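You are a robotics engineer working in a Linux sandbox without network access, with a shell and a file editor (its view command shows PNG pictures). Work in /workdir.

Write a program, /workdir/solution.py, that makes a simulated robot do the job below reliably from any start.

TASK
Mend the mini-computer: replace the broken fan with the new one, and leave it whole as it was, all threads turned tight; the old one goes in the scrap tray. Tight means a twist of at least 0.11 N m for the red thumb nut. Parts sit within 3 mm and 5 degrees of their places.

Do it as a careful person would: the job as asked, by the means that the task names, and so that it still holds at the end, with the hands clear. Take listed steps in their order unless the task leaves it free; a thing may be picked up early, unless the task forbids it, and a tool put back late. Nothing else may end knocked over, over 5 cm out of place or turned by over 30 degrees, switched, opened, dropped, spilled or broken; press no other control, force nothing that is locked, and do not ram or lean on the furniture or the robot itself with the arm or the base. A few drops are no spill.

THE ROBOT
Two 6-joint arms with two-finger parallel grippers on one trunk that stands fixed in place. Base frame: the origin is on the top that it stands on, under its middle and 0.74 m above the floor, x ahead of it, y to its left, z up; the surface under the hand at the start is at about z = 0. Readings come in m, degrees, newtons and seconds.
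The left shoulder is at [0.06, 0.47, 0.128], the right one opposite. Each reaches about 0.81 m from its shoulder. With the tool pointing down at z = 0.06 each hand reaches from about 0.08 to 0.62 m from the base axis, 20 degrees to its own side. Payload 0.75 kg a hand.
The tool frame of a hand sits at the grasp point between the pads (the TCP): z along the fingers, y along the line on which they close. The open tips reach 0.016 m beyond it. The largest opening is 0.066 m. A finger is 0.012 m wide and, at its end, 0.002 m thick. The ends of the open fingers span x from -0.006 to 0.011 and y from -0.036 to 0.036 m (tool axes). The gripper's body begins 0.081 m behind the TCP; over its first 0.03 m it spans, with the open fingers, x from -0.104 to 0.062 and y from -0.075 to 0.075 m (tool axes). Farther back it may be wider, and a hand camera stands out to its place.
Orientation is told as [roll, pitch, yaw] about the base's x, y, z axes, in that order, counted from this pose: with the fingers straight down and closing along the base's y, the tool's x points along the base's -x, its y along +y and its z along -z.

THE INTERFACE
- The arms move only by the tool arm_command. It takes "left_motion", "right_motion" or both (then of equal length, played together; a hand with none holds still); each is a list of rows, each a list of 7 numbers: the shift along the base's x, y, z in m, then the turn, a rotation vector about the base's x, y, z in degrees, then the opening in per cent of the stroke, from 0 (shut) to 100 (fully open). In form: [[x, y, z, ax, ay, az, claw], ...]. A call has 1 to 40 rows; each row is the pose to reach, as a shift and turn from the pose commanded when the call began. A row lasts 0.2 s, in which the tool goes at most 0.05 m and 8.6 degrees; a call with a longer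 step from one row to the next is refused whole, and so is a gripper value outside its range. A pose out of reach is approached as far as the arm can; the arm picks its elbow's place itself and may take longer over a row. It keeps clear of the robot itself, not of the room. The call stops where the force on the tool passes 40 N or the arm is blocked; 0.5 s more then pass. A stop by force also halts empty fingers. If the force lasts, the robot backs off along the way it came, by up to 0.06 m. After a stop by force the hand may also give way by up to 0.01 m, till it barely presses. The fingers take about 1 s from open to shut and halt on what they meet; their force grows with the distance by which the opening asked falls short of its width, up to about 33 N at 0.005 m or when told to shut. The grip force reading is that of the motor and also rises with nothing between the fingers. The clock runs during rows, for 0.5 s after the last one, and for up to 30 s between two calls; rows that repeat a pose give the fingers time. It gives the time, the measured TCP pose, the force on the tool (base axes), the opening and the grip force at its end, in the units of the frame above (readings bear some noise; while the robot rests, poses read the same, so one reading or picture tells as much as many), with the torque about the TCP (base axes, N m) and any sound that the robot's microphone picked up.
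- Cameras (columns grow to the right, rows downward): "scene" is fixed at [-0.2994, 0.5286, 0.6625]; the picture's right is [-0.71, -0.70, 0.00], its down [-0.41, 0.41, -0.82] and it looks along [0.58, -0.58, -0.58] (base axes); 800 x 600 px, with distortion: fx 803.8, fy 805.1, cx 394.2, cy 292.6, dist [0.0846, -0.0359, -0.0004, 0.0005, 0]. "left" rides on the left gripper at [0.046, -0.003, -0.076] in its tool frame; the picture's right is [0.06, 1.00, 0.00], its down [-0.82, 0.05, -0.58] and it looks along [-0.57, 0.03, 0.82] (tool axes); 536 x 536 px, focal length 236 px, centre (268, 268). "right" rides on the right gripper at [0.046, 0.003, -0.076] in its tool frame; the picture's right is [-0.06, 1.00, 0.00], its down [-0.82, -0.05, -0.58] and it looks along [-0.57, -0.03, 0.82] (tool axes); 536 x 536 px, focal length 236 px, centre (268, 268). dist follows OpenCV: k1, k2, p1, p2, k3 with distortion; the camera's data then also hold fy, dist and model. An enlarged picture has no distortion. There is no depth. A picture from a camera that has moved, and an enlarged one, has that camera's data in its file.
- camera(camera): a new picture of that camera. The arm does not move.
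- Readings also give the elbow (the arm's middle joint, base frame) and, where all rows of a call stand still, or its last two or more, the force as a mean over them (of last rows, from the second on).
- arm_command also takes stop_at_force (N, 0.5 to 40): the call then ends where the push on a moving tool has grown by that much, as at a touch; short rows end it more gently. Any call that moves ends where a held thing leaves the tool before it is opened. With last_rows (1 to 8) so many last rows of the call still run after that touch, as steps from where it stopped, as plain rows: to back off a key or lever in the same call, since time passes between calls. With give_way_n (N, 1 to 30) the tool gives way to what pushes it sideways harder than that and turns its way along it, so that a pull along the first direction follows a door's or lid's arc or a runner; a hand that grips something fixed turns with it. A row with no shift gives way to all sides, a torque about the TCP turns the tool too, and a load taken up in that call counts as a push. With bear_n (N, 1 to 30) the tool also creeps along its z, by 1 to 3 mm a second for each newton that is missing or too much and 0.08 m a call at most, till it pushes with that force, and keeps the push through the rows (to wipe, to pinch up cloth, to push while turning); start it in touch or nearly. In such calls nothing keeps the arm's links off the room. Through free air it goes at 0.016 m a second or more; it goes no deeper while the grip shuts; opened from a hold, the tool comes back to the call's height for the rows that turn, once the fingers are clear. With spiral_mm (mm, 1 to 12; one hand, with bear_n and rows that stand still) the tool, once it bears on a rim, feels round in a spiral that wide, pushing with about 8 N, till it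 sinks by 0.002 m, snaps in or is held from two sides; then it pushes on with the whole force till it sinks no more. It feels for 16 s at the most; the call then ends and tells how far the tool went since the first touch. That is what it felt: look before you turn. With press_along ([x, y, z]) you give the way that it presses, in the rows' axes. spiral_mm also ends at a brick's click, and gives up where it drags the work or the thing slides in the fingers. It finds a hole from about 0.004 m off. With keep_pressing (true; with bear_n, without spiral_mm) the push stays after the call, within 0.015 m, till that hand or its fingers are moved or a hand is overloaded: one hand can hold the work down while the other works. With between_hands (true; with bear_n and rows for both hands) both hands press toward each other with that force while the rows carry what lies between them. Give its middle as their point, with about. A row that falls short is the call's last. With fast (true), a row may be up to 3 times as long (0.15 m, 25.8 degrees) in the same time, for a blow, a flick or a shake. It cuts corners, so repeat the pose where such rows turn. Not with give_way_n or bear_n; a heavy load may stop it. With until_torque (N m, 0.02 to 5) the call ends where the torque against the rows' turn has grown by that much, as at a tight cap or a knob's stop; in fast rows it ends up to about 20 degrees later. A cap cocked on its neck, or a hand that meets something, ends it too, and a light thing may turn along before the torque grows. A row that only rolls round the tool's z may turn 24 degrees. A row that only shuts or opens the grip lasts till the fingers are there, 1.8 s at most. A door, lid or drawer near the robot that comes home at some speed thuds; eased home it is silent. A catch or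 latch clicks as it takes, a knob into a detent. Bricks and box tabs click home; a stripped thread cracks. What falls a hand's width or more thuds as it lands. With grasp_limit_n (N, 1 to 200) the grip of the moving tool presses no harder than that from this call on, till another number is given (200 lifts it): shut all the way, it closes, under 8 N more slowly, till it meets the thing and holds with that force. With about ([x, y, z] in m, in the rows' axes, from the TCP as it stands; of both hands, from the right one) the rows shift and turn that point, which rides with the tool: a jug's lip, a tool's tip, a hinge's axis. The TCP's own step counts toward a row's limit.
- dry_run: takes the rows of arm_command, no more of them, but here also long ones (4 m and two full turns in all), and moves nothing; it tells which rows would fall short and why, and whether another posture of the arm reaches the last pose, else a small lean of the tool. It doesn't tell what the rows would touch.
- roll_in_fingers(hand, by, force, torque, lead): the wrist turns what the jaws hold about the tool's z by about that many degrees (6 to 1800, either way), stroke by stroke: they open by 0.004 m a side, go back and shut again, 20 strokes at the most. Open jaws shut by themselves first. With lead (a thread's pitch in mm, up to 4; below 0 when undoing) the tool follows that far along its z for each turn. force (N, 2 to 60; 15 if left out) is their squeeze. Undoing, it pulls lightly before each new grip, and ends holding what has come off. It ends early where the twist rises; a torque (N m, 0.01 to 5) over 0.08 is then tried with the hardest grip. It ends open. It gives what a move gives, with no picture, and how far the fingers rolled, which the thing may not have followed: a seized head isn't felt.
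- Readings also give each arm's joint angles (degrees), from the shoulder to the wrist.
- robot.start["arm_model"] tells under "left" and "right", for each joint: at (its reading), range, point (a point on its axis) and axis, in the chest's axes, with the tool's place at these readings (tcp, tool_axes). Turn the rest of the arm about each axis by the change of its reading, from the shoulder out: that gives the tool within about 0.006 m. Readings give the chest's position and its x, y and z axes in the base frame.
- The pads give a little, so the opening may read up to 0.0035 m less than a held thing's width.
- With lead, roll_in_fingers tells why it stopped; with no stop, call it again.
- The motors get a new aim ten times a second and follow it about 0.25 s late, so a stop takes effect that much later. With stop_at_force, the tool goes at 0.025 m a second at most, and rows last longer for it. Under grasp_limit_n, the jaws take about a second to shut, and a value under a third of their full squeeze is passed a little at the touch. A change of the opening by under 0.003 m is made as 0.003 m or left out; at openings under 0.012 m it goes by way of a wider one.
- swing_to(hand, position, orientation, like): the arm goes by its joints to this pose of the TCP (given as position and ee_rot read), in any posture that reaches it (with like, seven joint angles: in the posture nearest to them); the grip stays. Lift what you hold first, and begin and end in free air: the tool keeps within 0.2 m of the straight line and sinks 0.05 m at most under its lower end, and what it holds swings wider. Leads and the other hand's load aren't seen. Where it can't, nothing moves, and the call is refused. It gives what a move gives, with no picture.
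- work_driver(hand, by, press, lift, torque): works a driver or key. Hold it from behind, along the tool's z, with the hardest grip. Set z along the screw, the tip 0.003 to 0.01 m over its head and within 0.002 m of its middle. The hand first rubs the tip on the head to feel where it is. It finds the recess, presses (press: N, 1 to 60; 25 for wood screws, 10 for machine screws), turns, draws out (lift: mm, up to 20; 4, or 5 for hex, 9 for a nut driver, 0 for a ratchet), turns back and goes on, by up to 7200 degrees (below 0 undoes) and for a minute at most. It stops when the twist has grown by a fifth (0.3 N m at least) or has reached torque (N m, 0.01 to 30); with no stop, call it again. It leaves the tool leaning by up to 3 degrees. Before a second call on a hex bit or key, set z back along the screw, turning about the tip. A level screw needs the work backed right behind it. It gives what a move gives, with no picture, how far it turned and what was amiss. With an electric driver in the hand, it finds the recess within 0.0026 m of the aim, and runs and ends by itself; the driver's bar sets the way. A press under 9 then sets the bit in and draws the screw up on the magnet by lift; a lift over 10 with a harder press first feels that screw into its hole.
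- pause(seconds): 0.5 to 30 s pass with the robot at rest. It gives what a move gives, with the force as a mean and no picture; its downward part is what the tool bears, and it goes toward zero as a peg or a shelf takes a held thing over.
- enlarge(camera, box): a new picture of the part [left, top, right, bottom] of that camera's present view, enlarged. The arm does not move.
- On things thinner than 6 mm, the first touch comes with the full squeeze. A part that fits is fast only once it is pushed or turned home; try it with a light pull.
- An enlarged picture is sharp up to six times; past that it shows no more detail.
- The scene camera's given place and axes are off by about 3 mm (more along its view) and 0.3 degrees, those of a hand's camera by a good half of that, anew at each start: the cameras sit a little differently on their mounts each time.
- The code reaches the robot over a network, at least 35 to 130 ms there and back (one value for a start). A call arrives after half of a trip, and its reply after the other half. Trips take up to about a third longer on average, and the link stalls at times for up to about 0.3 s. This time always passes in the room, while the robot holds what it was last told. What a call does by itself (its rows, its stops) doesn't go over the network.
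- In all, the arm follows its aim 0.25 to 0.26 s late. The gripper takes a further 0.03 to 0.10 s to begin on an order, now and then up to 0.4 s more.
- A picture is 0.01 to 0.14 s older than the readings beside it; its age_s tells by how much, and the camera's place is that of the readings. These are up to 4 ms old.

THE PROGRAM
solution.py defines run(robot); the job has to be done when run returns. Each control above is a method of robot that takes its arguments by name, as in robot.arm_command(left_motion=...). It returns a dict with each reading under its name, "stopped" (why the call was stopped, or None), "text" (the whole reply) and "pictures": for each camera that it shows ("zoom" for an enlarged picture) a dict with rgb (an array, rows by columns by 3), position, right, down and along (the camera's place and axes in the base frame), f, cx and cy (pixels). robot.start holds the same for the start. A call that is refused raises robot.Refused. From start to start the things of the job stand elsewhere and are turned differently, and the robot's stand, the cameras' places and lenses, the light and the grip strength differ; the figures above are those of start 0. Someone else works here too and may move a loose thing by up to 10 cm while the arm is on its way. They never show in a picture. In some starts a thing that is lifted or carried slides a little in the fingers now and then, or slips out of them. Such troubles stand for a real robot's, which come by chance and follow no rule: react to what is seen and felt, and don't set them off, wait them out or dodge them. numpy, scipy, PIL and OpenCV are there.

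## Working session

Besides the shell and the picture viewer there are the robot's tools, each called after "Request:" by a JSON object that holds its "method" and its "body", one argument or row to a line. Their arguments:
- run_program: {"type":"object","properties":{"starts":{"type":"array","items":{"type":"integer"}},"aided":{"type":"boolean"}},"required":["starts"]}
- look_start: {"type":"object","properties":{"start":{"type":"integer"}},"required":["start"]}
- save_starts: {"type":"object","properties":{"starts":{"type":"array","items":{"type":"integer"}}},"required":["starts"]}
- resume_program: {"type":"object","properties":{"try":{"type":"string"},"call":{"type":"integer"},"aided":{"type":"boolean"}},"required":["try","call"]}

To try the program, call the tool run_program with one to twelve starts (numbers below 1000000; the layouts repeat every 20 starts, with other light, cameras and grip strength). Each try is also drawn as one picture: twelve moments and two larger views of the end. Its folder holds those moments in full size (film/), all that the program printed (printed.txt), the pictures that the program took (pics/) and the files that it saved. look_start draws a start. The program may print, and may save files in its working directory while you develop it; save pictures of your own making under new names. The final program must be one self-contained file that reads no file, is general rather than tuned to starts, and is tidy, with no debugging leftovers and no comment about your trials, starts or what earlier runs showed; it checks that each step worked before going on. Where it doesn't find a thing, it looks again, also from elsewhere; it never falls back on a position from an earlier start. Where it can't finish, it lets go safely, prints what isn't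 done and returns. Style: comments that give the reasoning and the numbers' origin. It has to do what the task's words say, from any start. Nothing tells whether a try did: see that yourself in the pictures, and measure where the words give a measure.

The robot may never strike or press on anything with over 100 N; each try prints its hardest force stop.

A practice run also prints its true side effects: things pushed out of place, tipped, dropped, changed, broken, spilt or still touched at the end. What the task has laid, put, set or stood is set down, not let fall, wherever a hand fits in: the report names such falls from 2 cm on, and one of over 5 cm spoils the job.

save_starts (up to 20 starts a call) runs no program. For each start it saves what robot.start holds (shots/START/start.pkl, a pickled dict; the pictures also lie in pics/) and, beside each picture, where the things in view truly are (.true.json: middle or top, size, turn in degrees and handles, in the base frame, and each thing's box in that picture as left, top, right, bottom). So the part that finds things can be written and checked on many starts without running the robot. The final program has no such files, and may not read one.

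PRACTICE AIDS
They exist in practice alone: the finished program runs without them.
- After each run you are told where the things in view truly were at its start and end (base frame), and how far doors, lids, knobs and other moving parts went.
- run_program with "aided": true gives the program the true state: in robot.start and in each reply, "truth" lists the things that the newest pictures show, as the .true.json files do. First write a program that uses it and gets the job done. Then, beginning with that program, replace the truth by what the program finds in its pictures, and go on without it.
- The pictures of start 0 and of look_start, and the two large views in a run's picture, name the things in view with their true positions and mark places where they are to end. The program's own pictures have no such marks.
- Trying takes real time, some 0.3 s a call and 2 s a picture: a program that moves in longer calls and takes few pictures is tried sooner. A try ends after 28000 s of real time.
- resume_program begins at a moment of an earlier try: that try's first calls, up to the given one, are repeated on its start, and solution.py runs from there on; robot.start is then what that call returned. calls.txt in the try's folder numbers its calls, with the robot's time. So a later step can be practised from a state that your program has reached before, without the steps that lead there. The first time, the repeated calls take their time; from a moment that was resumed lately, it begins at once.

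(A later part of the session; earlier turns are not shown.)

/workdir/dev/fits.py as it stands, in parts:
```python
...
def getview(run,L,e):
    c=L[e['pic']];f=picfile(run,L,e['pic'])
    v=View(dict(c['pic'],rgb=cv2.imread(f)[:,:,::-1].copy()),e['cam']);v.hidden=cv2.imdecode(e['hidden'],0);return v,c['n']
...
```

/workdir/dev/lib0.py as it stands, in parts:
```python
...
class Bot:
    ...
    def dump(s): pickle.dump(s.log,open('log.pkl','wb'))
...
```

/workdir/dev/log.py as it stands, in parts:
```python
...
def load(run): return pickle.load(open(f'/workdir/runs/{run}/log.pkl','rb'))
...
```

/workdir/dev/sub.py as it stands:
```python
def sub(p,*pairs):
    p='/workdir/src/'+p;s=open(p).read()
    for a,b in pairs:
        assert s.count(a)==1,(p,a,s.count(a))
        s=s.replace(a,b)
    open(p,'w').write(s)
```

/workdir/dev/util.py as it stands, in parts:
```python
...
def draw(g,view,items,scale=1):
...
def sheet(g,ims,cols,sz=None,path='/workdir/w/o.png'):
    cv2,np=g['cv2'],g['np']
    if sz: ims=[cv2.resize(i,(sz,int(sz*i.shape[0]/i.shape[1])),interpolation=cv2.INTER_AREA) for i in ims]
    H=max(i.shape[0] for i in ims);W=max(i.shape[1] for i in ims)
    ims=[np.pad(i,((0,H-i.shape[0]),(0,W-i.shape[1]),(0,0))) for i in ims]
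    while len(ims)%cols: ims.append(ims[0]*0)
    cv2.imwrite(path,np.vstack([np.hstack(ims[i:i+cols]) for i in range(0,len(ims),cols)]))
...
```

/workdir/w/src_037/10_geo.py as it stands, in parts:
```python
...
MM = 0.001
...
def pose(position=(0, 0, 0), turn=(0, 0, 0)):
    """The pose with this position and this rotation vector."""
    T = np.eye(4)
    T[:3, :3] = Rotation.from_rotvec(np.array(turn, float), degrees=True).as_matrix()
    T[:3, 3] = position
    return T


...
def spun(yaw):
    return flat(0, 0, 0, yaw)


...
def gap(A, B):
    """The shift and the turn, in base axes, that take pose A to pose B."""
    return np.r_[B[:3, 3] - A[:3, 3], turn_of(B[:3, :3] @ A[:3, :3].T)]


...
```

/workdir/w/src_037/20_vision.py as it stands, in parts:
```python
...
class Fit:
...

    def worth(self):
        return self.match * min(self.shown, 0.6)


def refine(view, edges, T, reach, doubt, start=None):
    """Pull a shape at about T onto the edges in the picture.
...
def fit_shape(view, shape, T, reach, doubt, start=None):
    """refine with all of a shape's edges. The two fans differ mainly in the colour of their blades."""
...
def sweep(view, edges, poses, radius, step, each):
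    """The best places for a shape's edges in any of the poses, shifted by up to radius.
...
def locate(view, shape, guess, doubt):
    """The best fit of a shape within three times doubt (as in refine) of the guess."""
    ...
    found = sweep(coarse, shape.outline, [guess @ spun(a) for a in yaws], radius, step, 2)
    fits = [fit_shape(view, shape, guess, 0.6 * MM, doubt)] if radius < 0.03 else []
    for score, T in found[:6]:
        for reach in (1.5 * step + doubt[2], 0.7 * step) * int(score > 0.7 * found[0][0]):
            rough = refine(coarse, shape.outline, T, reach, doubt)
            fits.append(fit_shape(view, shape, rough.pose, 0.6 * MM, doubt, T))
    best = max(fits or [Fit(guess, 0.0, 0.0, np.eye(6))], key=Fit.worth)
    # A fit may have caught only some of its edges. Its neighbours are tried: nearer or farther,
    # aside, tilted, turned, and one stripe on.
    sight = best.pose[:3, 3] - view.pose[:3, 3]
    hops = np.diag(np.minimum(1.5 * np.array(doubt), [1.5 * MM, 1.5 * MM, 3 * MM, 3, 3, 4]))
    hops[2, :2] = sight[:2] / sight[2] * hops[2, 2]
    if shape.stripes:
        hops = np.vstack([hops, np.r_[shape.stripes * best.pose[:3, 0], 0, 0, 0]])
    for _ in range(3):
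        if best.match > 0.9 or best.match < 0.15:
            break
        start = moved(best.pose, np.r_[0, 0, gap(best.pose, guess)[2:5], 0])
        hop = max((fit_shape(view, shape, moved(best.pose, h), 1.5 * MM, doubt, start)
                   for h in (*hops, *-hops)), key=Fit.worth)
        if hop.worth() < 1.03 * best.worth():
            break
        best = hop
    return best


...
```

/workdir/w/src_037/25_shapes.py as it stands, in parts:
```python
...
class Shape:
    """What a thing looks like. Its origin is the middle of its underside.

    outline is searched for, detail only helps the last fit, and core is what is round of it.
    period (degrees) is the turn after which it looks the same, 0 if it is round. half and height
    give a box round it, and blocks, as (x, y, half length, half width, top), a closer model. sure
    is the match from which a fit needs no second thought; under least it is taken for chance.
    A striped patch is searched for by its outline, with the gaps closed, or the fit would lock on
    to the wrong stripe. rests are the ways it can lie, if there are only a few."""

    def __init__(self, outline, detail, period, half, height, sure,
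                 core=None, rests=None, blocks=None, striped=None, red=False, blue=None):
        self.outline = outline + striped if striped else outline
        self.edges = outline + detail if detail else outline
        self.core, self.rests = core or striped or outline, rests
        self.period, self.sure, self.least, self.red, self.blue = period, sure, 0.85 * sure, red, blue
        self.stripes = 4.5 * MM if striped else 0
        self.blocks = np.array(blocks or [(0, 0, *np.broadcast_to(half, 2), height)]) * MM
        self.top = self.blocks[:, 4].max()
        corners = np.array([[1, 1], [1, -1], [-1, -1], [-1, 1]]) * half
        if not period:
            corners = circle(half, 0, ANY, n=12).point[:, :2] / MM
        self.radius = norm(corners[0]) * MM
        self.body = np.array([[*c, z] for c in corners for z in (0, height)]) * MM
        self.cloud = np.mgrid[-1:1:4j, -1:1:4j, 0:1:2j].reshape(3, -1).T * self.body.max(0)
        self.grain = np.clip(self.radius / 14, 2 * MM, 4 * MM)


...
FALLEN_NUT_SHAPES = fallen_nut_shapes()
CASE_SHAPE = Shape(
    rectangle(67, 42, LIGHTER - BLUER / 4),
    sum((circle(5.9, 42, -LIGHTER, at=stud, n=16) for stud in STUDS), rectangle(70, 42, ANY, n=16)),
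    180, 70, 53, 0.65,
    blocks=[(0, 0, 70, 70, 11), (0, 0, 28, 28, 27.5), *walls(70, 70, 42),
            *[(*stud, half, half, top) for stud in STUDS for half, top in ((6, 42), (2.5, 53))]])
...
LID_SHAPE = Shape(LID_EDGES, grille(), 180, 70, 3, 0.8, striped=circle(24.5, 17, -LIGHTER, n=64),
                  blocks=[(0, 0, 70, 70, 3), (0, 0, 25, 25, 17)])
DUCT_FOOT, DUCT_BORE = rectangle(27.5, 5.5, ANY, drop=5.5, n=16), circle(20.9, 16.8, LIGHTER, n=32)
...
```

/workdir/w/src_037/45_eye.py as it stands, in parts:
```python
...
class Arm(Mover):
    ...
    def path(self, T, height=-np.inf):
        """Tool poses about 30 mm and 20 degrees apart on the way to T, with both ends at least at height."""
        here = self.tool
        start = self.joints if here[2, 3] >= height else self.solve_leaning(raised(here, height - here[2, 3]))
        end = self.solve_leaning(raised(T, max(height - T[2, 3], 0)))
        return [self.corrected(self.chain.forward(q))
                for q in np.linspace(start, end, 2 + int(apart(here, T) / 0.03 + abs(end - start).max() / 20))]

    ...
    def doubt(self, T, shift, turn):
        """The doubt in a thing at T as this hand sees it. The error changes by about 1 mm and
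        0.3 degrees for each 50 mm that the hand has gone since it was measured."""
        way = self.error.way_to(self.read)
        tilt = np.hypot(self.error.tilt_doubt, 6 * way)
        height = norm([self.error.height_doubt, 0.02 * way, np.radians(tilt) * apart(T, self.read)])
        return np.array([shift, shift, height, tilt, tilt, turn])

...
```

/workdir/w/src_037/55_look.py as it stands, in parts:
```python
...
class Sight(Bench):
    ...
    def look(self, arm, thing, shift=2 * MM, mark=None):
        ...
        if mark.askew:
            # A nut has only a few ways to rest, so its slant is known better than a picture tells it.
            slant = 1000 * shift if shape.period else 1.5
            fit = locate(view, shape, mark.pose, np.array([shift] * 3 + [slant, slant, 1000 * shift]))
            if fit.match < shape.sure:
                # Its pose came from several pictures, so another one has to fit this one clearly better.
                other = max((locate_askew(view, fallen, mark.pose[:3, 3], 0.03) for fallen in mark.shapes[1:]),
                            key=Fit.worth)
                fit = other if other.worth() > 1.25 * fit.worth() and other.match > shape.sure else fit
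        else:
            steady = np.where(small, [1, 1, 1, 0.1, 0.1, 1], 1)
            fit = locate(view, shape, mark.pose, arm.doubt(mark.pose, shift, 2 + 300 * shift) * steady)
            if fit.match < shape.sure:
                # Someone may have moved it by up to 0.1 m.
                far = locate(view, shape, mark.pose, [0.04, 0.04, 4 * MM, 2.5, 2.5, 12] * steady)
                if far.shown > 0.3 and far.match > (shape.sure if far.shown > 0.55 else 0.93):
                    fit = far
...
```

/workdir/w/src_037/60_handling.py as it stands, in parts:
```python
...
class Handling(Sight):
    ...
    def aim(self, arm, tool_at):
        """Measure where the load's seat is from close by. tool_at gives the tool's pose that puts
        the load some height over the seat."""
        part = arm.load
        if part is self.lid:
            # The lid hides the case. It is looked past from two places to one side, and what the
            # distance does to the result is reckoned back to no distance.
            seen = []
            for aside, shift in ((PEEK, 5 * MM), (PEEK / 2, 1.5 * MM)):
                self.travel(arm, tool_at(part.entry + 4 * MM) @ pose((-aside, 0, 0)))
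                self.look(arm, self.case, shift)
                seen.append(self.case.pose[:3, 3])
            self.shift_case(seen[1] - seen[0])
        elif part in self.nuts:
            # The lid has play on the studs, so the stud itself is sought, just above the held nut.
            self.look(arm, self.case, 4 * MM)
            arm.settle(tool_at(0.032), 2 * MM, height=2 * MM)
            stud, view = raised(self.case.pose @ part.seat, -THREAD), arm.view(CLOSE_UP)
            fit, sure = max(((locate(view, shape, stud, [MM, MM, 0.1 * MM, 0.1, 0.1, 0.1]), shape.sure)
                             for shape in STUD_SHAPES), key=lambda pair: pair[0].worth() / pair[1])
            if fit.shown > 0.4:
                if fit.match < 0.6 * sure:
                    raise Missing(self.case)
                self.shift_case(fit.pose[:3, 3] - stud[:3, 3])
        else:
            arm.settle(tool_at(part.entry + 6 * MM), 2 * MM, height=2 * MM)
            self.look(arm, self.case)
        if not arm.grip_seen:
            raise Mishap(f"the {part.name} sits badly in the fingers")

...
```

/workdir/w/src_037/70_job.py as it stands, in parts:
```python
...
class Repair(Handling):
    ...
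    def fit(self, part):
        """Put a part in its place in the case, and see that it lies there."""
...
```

```bash
cd /workdir; export OMP_NUM_THREADS=1 OPENBLAS_NUM_THREADS=1; cat > /tmp/t4.py <<'E'
import pickle
C=pickle.load(open('/workdir/w/casefits.pkl','rb'))
for k,th in ((('CASE_SHAPE', 'overlook/look', 'near'),.86),(('CASE_SHAPE', 'overlook/look', 'far'),1),(('CASE_SHAPE', 'enter/look', 'near'),.79),(('CASE_SHAPE', 'aim/look', 'near'),.65),(('CASE_SHAPE', 'survey/find', 'far'),1),(('LID_SHAPE', 'enter/look', 'near'),.7),(('TRAY_SHAPE', 'scrap/look', 'near'),.9)):
    print(k,[(round(float(m),2),r,i) for m,r,i in sorted(C[k]) if m<th])
v=sorted(C['CASE_SHAPE','hunt/level','near']+C['CASE_SHAPE','look/level','near'])
print(len([x for x in v if .55<x[0]<.7]))
E
python3 /tmp/t4.py
```

```text
('CASE_SHAPE', 'overlook/look', 'near') [(0.55, '031_start348', 1023), (0.55, '031_start348', 1066), (0.56, '031_start348', 1109), (0.59, '029_start308', 1486), (0.64, '037_start379', 874), (0.66, '037_start379', 960)]
('CASE_SHAPE', 'overlook/look', 'far') [(0.59, '029_start308', 1487), (0.65, '037_start379', 875), (0.9, '031_start348', 1110), (0.92, '031_start348', 1024), (0.93, '031_start348', 1067)]
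('CASE_SHAPE', 'enter/look', 'near') [(0.67, '030_start310', 921), (0.69, '037_start379', 995), (0.72, '037_start379', 910), (0.76, '037_start375', 1097), (0.76, '029_start312', 957), (0.77, '037_start373', 848)]
('CASE_SHAPE', 'aim/look', 'near') [(0.47, '037_start379', 915), (0.5, '037_start379', 819), (0.55, '027_start204', 1284), (0.56, '037_start374', 1244), (0.56, '030_start313', 895), (0.56, '028_start211', 1425), (0.56, '037_start373', 931), (0.56, '030_start315', 978), (0.56, '030_start314', 980), (0.57, '031_start344', 1194), (0.57, '029_start304', 1281), (0.57, '030_start331', 1016), (0.57, '032_start350', 1376), (0.57, '027_start202', 1009), (0.57, '031_start351', 1214), (0.58, '029_start304', 1291), (0.58, '037_start379', 1012), (0.58, '030_start310', 998), (0.59, '031_start350', 1280), (0.59, '027_start211', 1221), (0.6, '032_start362', 1268), (0.6, '037_start375', 1190), (0.6, '027_start210', 949), (0.61, '028_start214', 1004), (0.61, '032_start364', 2079), (0.61, '032_start366', 1439), (0.61, '028_start211', 1476), (0.61, '027_start204', 1296), (0.61, '029_start309', 1140), (0.61, '037_start375', 1223), (0.61, '028_start218', 1028), (0.61, '031_start351', 1204), (0.63, '037_start379', 1056), (0.63, '028_start215', 939), (0.64, '032_start366', 1476)]
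('CASE_SHAPE', 'survey/find', 'far') [(0.4, '030_start317', 958), (0.66, '030_start317', 963), (0.71, '029_start308', 1479), (0.77, '030_start317', 968), (0.82, '037_start379', 867), (0.9, '037_start379', 951)]
('LID_SHAPE', 'enter/look', 'near') [(0.27, '031_start350', 1541), (0.31, '031_start350', 1453), (0.36, '031_start350', 1616), (0.37, '031_start350', 1696), (0.49, '031_start350', 1370), (0.66, '028_start215', 1015), (0.67, '031_start350', 1775)]
('TRAY_SHAPE', 'scrap/look', 'near') [(0.56, '027_start211', 810), (0.69, '028_start211', 933), (0.76, '028_start211', 1067), (0.88, '032_start366', 970)]
94
```

```bash
cd /workdir; export OMP_NUM_THREADS=1 OPENBLAS_NUM_THREADS=1; cat > /tmp/t5.py <<'E'
import sys;sys.path.insert(0,'/workdir/dev')
from fits import *
ims=[]
for run,i in (('031_start348',1023),('029_start308',1486),('037_start379',874),('030_start310',921),('030_start310',930),('030_start317',963)):
    L=load(run);e=L[i];v,n=getview(run,L,e);guess,doubt,shape=e['guess'],e['doubt'],CASE_SHAPE
    print(run,i,'m%.2f s%.2f'%(e['match'],e['shown']),np.round(gap(guess,e['pose'])*[1e3,1e3,1e3,1,1,1],1),np.round(doubt*[1e3,1e3,1e3,1,1,1],1))
    radius, swing = 3 * max(doubt[:2]), min(3 * doubt[5], shape.period / 2)
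    step = np.clip(radius / 40, shape.grain, 1.7 * shape.grain)
    yaws = np.linspace(-swing, swing, 2 * int(swing / np.degrees(step / shape.radius) + 0.5) + 1)
    found = sweep(v, shape.outline, [guess @ spun(a) for a in yaws], radius, step, 6)
    for score,T in found[:6]:
        s='   %.3f %s'%(score,np.round(gap(guess,T)[[0,1,5]]*[1e3,1e3,1],1))
        for reach in (1.5*step+doubt[2],0.7*step):
            r=refine(v,shape.outline,T,reach,doubt);f=fit_shape(v,shape,r.pose,0.6*MM,doubt,T)
            s+=' | m%.2f s%.2f %s'%(f.match,f.shown,np.round(gap(guess,f.pose)*[1e3,1e3,1e3,1,1,1],1))
        print(s)
    im=draw(G,v,[(CASE_SHAPE.edges,e['pose'])],2);ims.append(cv2.resize(im,(600,600),interpolation=cv2.INTER_AREA))
sheet(G,ims,3)
E
python3 /tmp/t5.py
```

```text
031_start348 1023 m0.55 s0.92 [ -8.8 -16.    0.3   0.   -0.   -2.9] [8.  8.  0.5 0.3 0.3 4.4]
   0.633 [  4.  -20.   -2.2] | m0.51 s0.90 [  3.5 -20.7   0.3   0.1  -0.   -3. ] | m0.51 s0.90 [  3.5 -20.7   0.3   0.1  -0.   -3. ]
   0.490 [ -8.  -16.   -2.2] | m0.55 s0.92 [ -8.8 -16.    0.3   0.   -0.   -2.9] | m0.55 s0.92 [ -8.8 -16.    0.3   0.   -0.   -2.9]
   0.438 [ 16.  -20.   -2.2] | m0.55 s0.93 [ 13.6 -18.2   0.2  -0.1  -0.   -2.9] | m0.54 s0.93 [ 13.6 -18.2   0.2  -0.1   0.   -2.9]
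   0.423 [ 4.  -4.  -4.4] | m0.40 s0.90 [ 5.  -4.4  0.4  0.   0.1 -2.9] | m0.40 s0.90 [ 5.  -5.   0.3  0.1  0.  -2.9]
   0.312 [16.  -4.  -4.4] | m0.28 s0.88 [15.1 -1.1 -0.3  0.1 -0.  -2.9] | m0.28 s0.88 [15.1 -1.2 -0.4  0.1 -0.  -2.9]
   0.297 [-8.   0.  -4.4] | m0.27 s0.93 [-7.   1.1 -0.1  0.1  0.1 -3.1] | m0.27 s0.93 [-7.   1.2  0.   0.   0.1 -3.1]
029_start308 1486 m0.59 s0.84 [-2.9  0.1 -0.2  0.1  0.   0.1] [8.  8.  0.6 0.3 0.3 4.4]
   0.498 [16. 12.  0.] | m0.58 s0.86 [15.  12.5 -0.2  0.   0.1  0.1] | m0.58 s0.86 [15.  12.5 -0.2  0.   0.1  0.1]
   0.485 [-4.  0.  0.] | m0.59 s0.84 [-2.9  0.1 -0.2  0.1  0.   0.1] | m0.59 s0.84 [-2.9  0.1 -0.2  0.1  0.   0.1]
   0.476 [12. -4.  0.] | m0.93 s0.94 [13.8 -1.4 -0.3 -0.   0.   0.1] | m0.93 s0.94 [13.8 -1.4 -0.3 -0.   0.   0.1]
   0.369 [ 12. -16.   0.] | m0.50 s0.93 [ 12.7 -14.6  -0.3  -0.    0.    0.1] | m0.50 s0.93 [ 12.7 -14.6  -0.3  -0.   -0.    0.2]
   0.294 [-4. 12.  0.] | m0.34 s0.80 [-1.7 14.  -0.   0.1  0.1  0. ] | m0.34 s0.80 [-1.7 14.  -0.   0.1  0.1  0. ]
   0.279 [24.  -4.  -2.2] | m0.50 s0.94 [23.8 -2.3 -0.3 -0.   0.1  0.1] | m0.46 s0.94 [26.1 -2.4 -0.3  0.1  0.1  0.1]
037_start379 874 m0.64 s0.92 [ 7.7  5.1  0.  -0.2  0.1  0. ] [8.  8.  0.9 0.4 0.4 4.4]
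   0.601 [8. 4. 0.] | m0.63 s0.92 [ 7.7  5.1 -0.  -0.2  0.   0. ] | m0.64 s0.92 [ 7.7  5.1  0.  -0.2  0.1  0. ]
   0.494 [  4. -16.   0.] | m0.61 s0.84 [  4.8 -16.   -0.   -0.2   0.   -0. ] | m0.61 s0.84 [  4.8 -16.   -0.   -0.2   0.   -0. ]
   0.442 [-12.  -4.   0.] | m0.55 s0.83 [-11.2  -3.1   0.2  -0.1   0.2   0. ] | m0.55 s0.83 [-11.2  -3.1   0.2  -0.1   0.2   0. ]
   0.402 [ 0. -4.  0.] | m0.94 s0.88 [ 6.2 -5.6  0.1 -0.2  0.2 -0. ] | m0.51 s0.89 [ 0.6 -4.7  0.2  0.1  0.1  0. ]
   0.352 [12.  -8.  -2.2] | m0.55 s0.89 [10.5 -6.2  0.1 -0.   0.2 -0. ] | m0.55 s0.89 [10.5 -6.2  0.1 -0.   0.2 -0. ]
   0.348 [24. -8.  0.] | m0.42 s0.92 [23.6 -8.1  0.1 -0.1  0.1  0.1] | m0.41 s0.92 [23.7 -8.1  0.1 -0.   0.1  0.1]
030_start310 921 m0.67 s0.53 [16.   7.7  0.1 -0.2 -0.1  0.9] [6.  6.  0.9 0.4 0.4 3.8]
   0.446 [16.  8.  0.] | m0.67 s0.53 [16.   7.7  0.1 -0.2 -0.1  0.9] | m0.67 s0.53 [16.   7.7  0.1 -0.2 -0.1  0.9]
   0.225 [-20.   8.   0.] | m0.31 s0.51 [-21.2   7.2  -0.4   0.    0.1   0.9] | m0.31 s0.51 [-21.2   7.2  -0.4   0.    0.1   0.9]
   0.224 [16. -4.  0.] | m0.37 s0.71 [16.2 -3.5  0.1 -0.2 -0.1  0.9] | m0.37 s0.71 [16.2 -3.5  0.1 -0.3 -0.1  1. ]
   0.213 [-4.  8.  0.] | m0.41 s0.51 [-1.7  7.5 -0.1  0.1  0.   0.9] | m0.41 s0.51 [-1.7  7.5 -0.1  0.1  0.   0.9]
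   0.162 [ 8.  16.  -9.1] | m0.09 s0.41 [ 8.2 16.3  0.3  0.1  0.  -9.2] | m0.09 s0.41 [ 8.2 16.3  0.3  0.1  0.  -9.2]
   0.136 [ 12.  -16.   -4.6] | m0.15 s0.69 [ 14.  -17.2  -0.1   0.1  -0.   -2.6] | m0.11 s0.69 [ 13.5 -16.3  -0.6   0.   -0.1  -3.7]
030_start310 930 m0.83 s0.41 [-1.3  9.2 -0.2  0.1  0.1 -0.2] [2.  2.  0.7 0.4 0.4 2.6]
   0.391 [0.  8.  2.6] | m0.83 s0.41 [-1.3  9.2 -0.2  0.1  0.1 -0.2] | m0.83 s0.41 [-1.3  9.2 -0.2  0.1  0.1 -0.2]
   0.213 [ 0. -8.  0.] | m0.35 s0.63 [-0.9 -8.4 -0.2  0.  -0.  -0.1] | m0.35 s0.63 [-1.  -8.4 -0.2  0.  -0.  -0.1]
   0.111 [ 8.   0.  -7.8] | m0.12 s0.52 [ 9.2  0.4 -0.1 -0.   0.1 -8.4] | m0.09 s0.53 [ 8.9 -0.  -0.2  0.   0.  -7.4]
   0.094 [-8.   0.  -7.8] | m0.12 s0.54 [-7.9 -0.1 -0.1 -0.2 -0.  -8.2] | m0.13 s0.54 [-8.1 -0.   0.2  0.   0.  -8.1]
   -1.000 [-8.  -4.  -7.8] | m0.13 s0.55 [-6.7 -3.9  0.3 -0.1 -0.  -7.3] | m0.15 s0.57 [-7.2 -4.4 -0.1 -0.1 -0.1 -6.9]
   -1.000 [-8.  -4.  -7.8] | m0.13 s0.55 [-6.7 -3.9  0.3 -0.1 -0.  -7.3] | m0.15 s0.57 [-7.2 -4.4 -0.1 -0.1 -0.1 -6.9]
030_start317 963 m0.66 s0.44 [ -33.6 -170.4    0.     2.2    0.4   -0.4] [60.  60.   2.3  2.7  2.7 12. ]
   0.318 [  -9. -180.    0.] | m0.69 s0.37 [  -4.7 -176.1    0.3    1.1   -0.8   -0.4] | m0.69 s0.35 [ -11.5 -180.6    0.5    0.1    0.5   -1.3]
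   0.309 [ -36. -171.    0.] | m0.56 s0.44 [ -34.6 -169.9    0.6    0.3   -0.1   -0.3] | m0.58 s0.44 [ -34.6 -170.     0.6    0.2   -0.1   -0.3]
   0.284 [ -13.5 -157.5    0. ] | m0.52 s0.38 [ -13.  -162.    -2.3    0.1   -2.2    0.1] | m0.40 s0.38 [ -13.4 -158.3    0.8   -1.5    0.5    0.2]
   0.241 [   4.5 -171.     0. ] | m0.52 s0.44 [   1.  -173.    -0.2   -0.4    1.    -1.5] | m0.47 s0.45 [   3.7 -171.    -0.1    0.5   -0.4   -0.7]
   0.240 [ -27.  -162.    -7.7] | m0.39 s0.41 [ -26.2 -163.     0.3   -0.6   -1.4   -5.3] | m0.37 s0.42 [ -27.3 -163.3    0.3   -1.     0.1   -7. ]
   0.226 [ -22.5 -148.5   -2.6] | m0.32 s0.42 [ -21.3 -148.8   -0.6    1.3   -3.7   -3.1] | m0.34 s0.42 [ -21.  -150.8   -1.4   -1.1   -2.4   -3.6]
```

View /workdir/w/o.png

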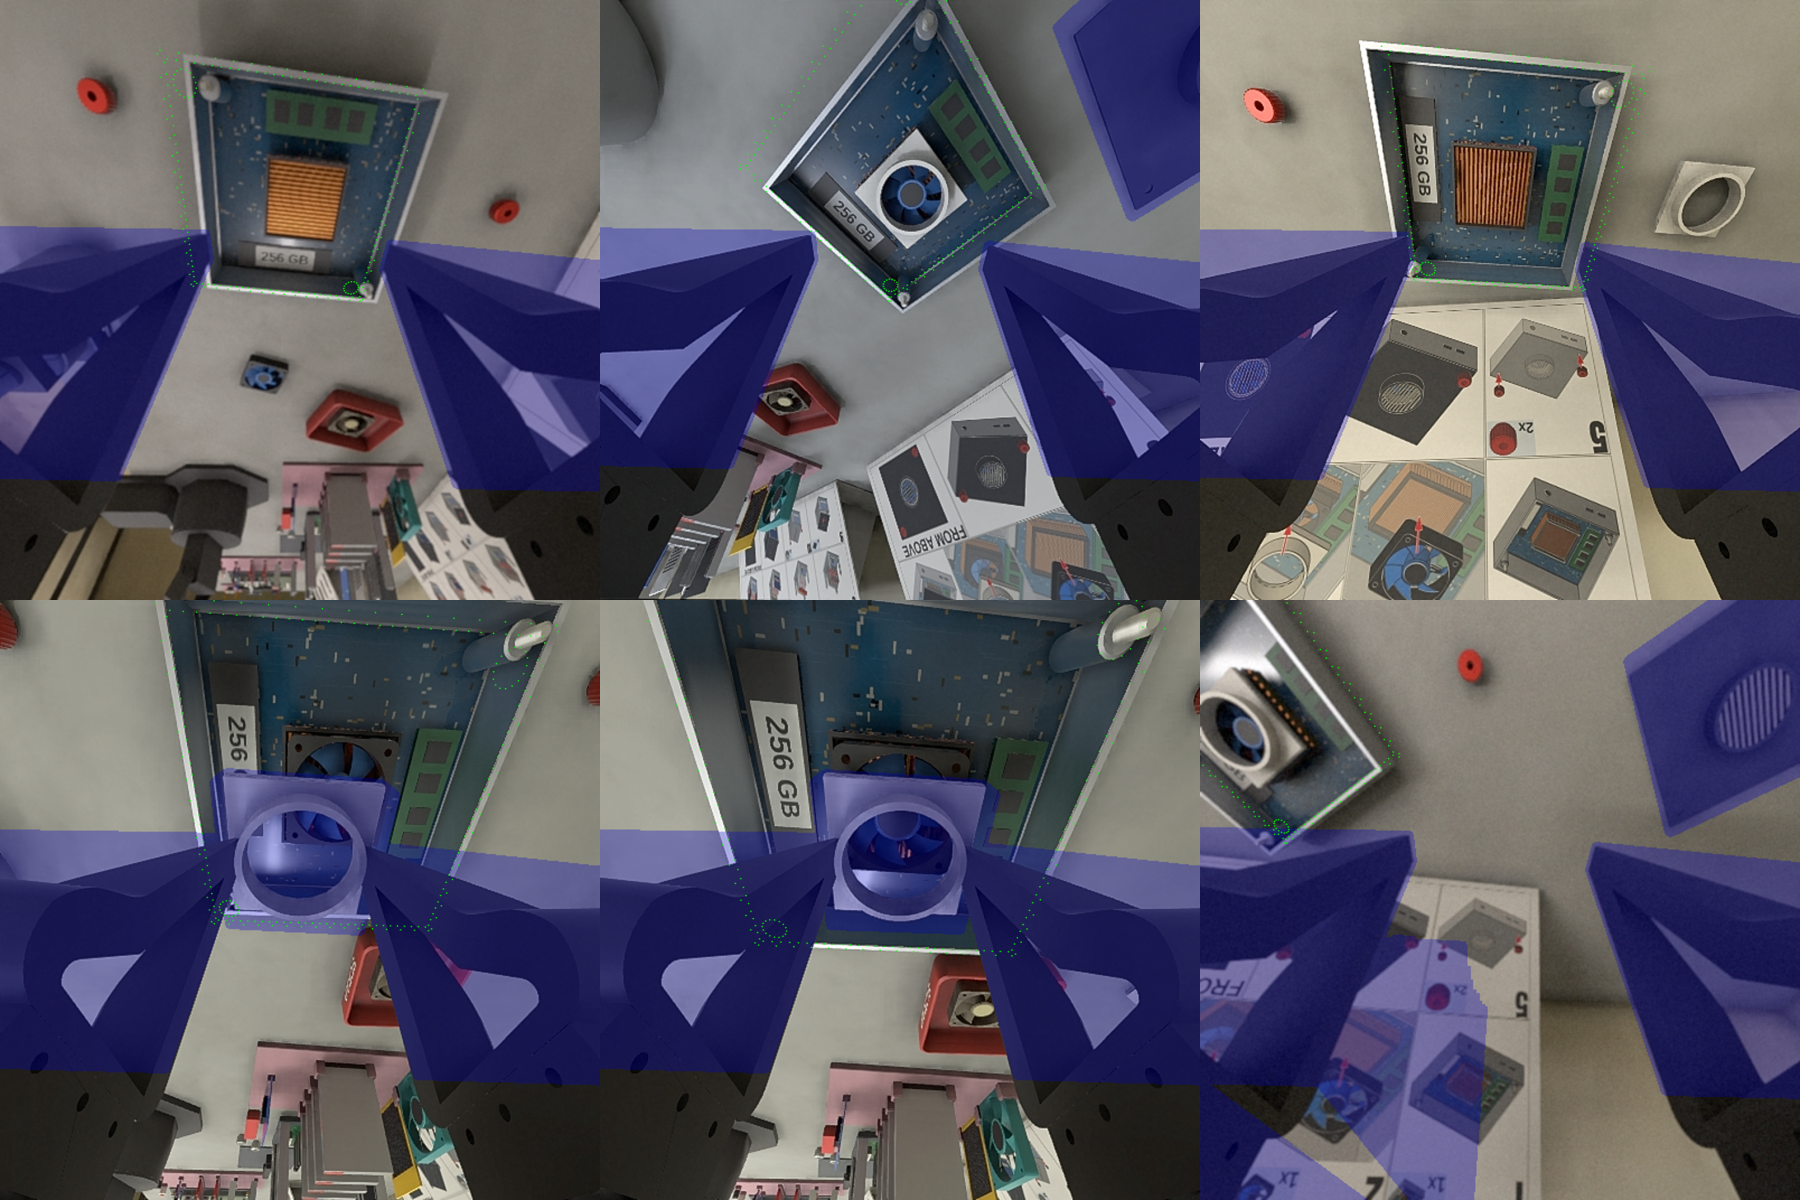

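```bash
cd /workdir; export OMP_NUM_THREADS=1 OPENBLAS_NUM_THREADS=1; cat dev/util.py | head -40; grep -n "worth" src/*.py
cat > /tmp/e.py <<'E'
from sub import sub
sub('20_vision.py',
('''    def worth(self):
        return self.match * min(self.shown, 0.6)''','''    def worth(self):
        """The match counts twice, or a fit would gain by bringing more edges into view that don't match."""
        return self.match ** 2 * min(self.shown, 0.6)'''),
('''    # aside, tilted, turned, and one stripe on.''','''    # aside, tilted, turned, and slipped along its own sides.'''),
('''    if shape.stripes:
        hops = np.vstack([hops, np.r_[shape.stripes * best.pose[:3, 0], 0, 0, 0]])
''','''    hops = np.vstack([hops, *(np.r_[best.pose[:3, :3] @ slip * MM, 0, 0, 0] for slip in shape.slips)])
'''),
('hop.worth() < 1.03 * best.worth()','hop.worth() < 1.06 * best.worth()'))
sub('25_shapes.py',
('''    to the wrong stripe. rests are the ways it can lie, if there are only a few."""''',
 '''    to the wrong stripe. slips are the shifts by which a fit may still be on the wrong lines. rests
    are the ways it can lie, if there are only a few."""'''),
('striped=None, red=False, blue=None):','striped=None, slips=(), red=False, blue=None):'),
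('self.core, self.rests = core or striped or outline, rests','self.core, self.rests, self.slips = core or striped or outline, rests, slips'),
('''CASE_SHAPE = Shape(
''','''# Seen from above, the foot of a wall of the case looks like its rim, up to 18 mm farther in.
CASE_SHAPE = Shape(
'''),
('''    180, 70, 53, 0.65,
''','''    180, 70, 53, 0.65, slips=[way * axis for way in range(3, 19, 3) for axis in np.eye(3)[:2]],
'''),
('''                  blocks=[(0, 0, 70, 70, 3), (0, 0, 25, 25, 17)])''','''                  slips=[(4.5, 0, 0)], blocks=[(0, 0, 70, 70, 3), (0, 0, 25, 25, 17)])'''))
sub('55_look.py',('other.worth() > 1.25 * fit.worth()','other.worth() > 1.55 * fit.worth()'))
sub('60_handling.py',('pair[0].worth() / pair[1])','pair[0].worth() / pair[1] ** 2)'))
E
cd dev; PYTHONPATH=. python3 /tmp/e.py; cd ..
cat > w/regress.py <<'E'
"""regress.py part nparts shape-regex: refits logged pictures with the present code"""
import sys;sys.path.insert(0,'/workdir/dev')
from fits import *
import os,re,time
part,n=int(sys.argv[1]),int(sys.argv[2]);pat=sys.argv[3];out=[];smax=float(sys.argv[4])
runs=[r for r in sorted(os.listdir('runs')) if int(r[:3])>=29 and os.path.exists(f'runs/{r}/log.pkl')]
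for run in runs[part::n]:
    L=load(run)
    for i,e in enumerate(L):
        if e['kind']=='fit' and re.match(pat,e['shape']) and e['doubt'] is not None and e['doubt'][0]<0.02 and 0.1<e['shown']<=smax and e['match']<=0.9 and e['pic'] is not None and e['shape'] in G:
            v,k=getview(run,L,e);t=time.time();f=locate(v,G[e['shape']],e['guess'],e['doubt']);t=time.time()-t
            d=gap(e['pose'],f.pose);out.append((run,i,e['shape'],e['where'],e['match'],e['shown'],f.match,f.shown,d,f.pose,gap(e['guess'],e['pose']),gap(e['guess'],f.pose),t))
pickle.dump(out,open(f'w/reg{part}.pkl','wb'));print(len(out),np.mean([o[-1] for o in out]))
E
(python3 w/regress.py 0 2 CASE 1 > /tmp/r0.txt 2>&1 &  python3 w/regress.py 1 2 CASE 1 > /tmp/r1.txt 2>&1; wait); cat /tmp/r0.txt /tmp/r1.txt
```

```text
import glob,pickle,json,sys
def load_src(g,upto='99'):
    for f in sorted(glob.glob('/workdir/src/*.py')):
        if f.split('/')[-1][:2]<=upto: exec(compile(open(f).read(),f,'exec'),g)
    exec(open('/workdir/dev/alias.py').read(),g)
    g['np'].set_printoptions(precision=2,suppress=True,linewidth=200)
def draw(g,view,items,scale=1):
    cv2,np=g['cv2'],g['np']
    im=view.data['rgb'][:,:,::-1].copy();im=(255*(im/255)**0.8).astype(np.uint8)
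    im[view.hidden>0]=(im[view.hidden>0]*0.7+[60,0,0]).astype(np.uint8)
    im=cv2.resize(im,None,fx=scale,fy=scale,interpolation=cv2.INTER_CUBIC)
    for (E,T),col in zip(items,[(0,255,0),(255,0,255),(0,255,255),(255,255,0)]*5):
        for a in view.crossing(E,T)[1]:
            if abs(a).max()<3000: cv2.circle(im,(int((a[0]+.5)*scale*16-8),int((a[1]+.5)*scale*16-8)),12,col,-1,cv2.LINE_AA,4)
    return im
def sheet(g,ims,cols,sz=None,path='/workdir/w/o.png'):
    cv2,np=g['cv2'],g['np']
    if sz: ims=[cv2.resize(i,(sz,int(sz*i.shape[0]/i.shape[1])),interpolation=cv2.INTER_AREA) for i in ims]
    H=max(i.shape[0] for i in ims);W=max(i.shape[1] for i in ims)
    ims=[np.pad(i,((0,H-i.shape[0]),(0,W-i.shape[1]),(0,0))) for i in ims]
    while len(ims)%cols: ims.append(ims[0]*0)
    cv2.imwrite(path,np.vstack([np.hstack(ims[i:i+cols]) for i in range(0,len(ims),cols)]))
def plots(grid,cols,w=260,h=230,path='/workdir/w/o.png',line=False):
    """grid: list of (title,[(x,y),...])"""
    import cv2,numpy as np
    ims=[];C=[(0,0,220),(0,160,0),(220,0,0),(0,160,220),(200,0,200),(160,160,0),(0,0,0),(120,120,120),(0,90,140)]
    for t,S in grid:
        im=np.full((h,w,3),255,np.uint8);S=[(np.array(x,float),np.array(y,float)) for x,y in S]
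        X=np.concatenate([x for x,y in S]);Y=np.concatenate([y for x,y in S]);x0,x1,y0,y1=X.min(),X.max()+1e-9,Y.min(),Y.max()+1e-9
        f=lambda x,y:(int(8+(x-x0)/(x1-x0)*(w-16)),int(h-16-(y-y0)/(y1-y0)*(h-34)))
        cv2.line(im,f(x0,0),f(x1,0),(200,200,200));cv2.line(im,f(0,y0),f(0,y1),(200,200,200))
        for i,(x,y) in enumerate(S):
            for k,(a,b) in enumerate(zip(x,y)):
                cv2.circle(im,f(a,b),2,C[i%9],-1)
                if line and k: cv2.line(im,f(x[k-1],y[k-1]),f(a,b),C[i%9])
        cv2.putText(im,f'{t} y {y0:.2f}..{y1:.2f}',(3,12),0,.42,(0,0,0));cv2.putText(im,f'x {x0:.2f}..{x1:.2f}',(3,h-3),0,.42,(0,0,0));cv2.rectangle(im,(0,0),(w,h),(0,0,0));ims.append(im)
    while len(ims)%cols: ims.append(ims[0]*0)
    cv2.imwrite(path,np.vstack([np.hstack(ims[i:i+cols]) for i in range(0,len(ims),cols)]))
def readpose(g,r,h):
    T=g['pose'](r[h+'_position']);T[:3,:3]=g['Rotation'].from_euler('xyz',r[h+'_ee_rot'],degrees=True).as_matrix();return T@g['FINGERS_DOWN']
src/20_vision.py:205:    def worth(self):
src/20_vision.py:299:    best = max(fits or [Fit(guess, 0.0, 0.0, np.eye(6))], key=Fit.worth)
src/20_vision.py:312:                   for h in (*hops, *-hops)), key=Fit.worth)
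src/20_vision.py:313:        if hop.worth() < 1.03 * best.worth():
src/20_vision.py:343:    for core in sorted(cores, key=Fit.worth, reverse=True):
src/20_vision.py:355:    fits = sorted(fits, key=Fit.worth)[-3:]
src/20_vision.py:356:    return max(fits + [locate(view, shape, fit.pose, np.array(doubt) * 0.3) for fit in fits], key=Fit.worth)
src/55_look.py:209:                            key=Fit.worth)
src/55_look.py:210:                fit = other if other.worth() > 1.25 * fit.worth() and other.match > shape.sure else fit
src/60_handling.py:253:                             for shape in STUD_SHAPES), key=lambda pair: pair[0].worth() / pair[1])
Still running in the background as job /tmp/bash_jobs.1000/b7be04a4ca9e (pid 13447).
```

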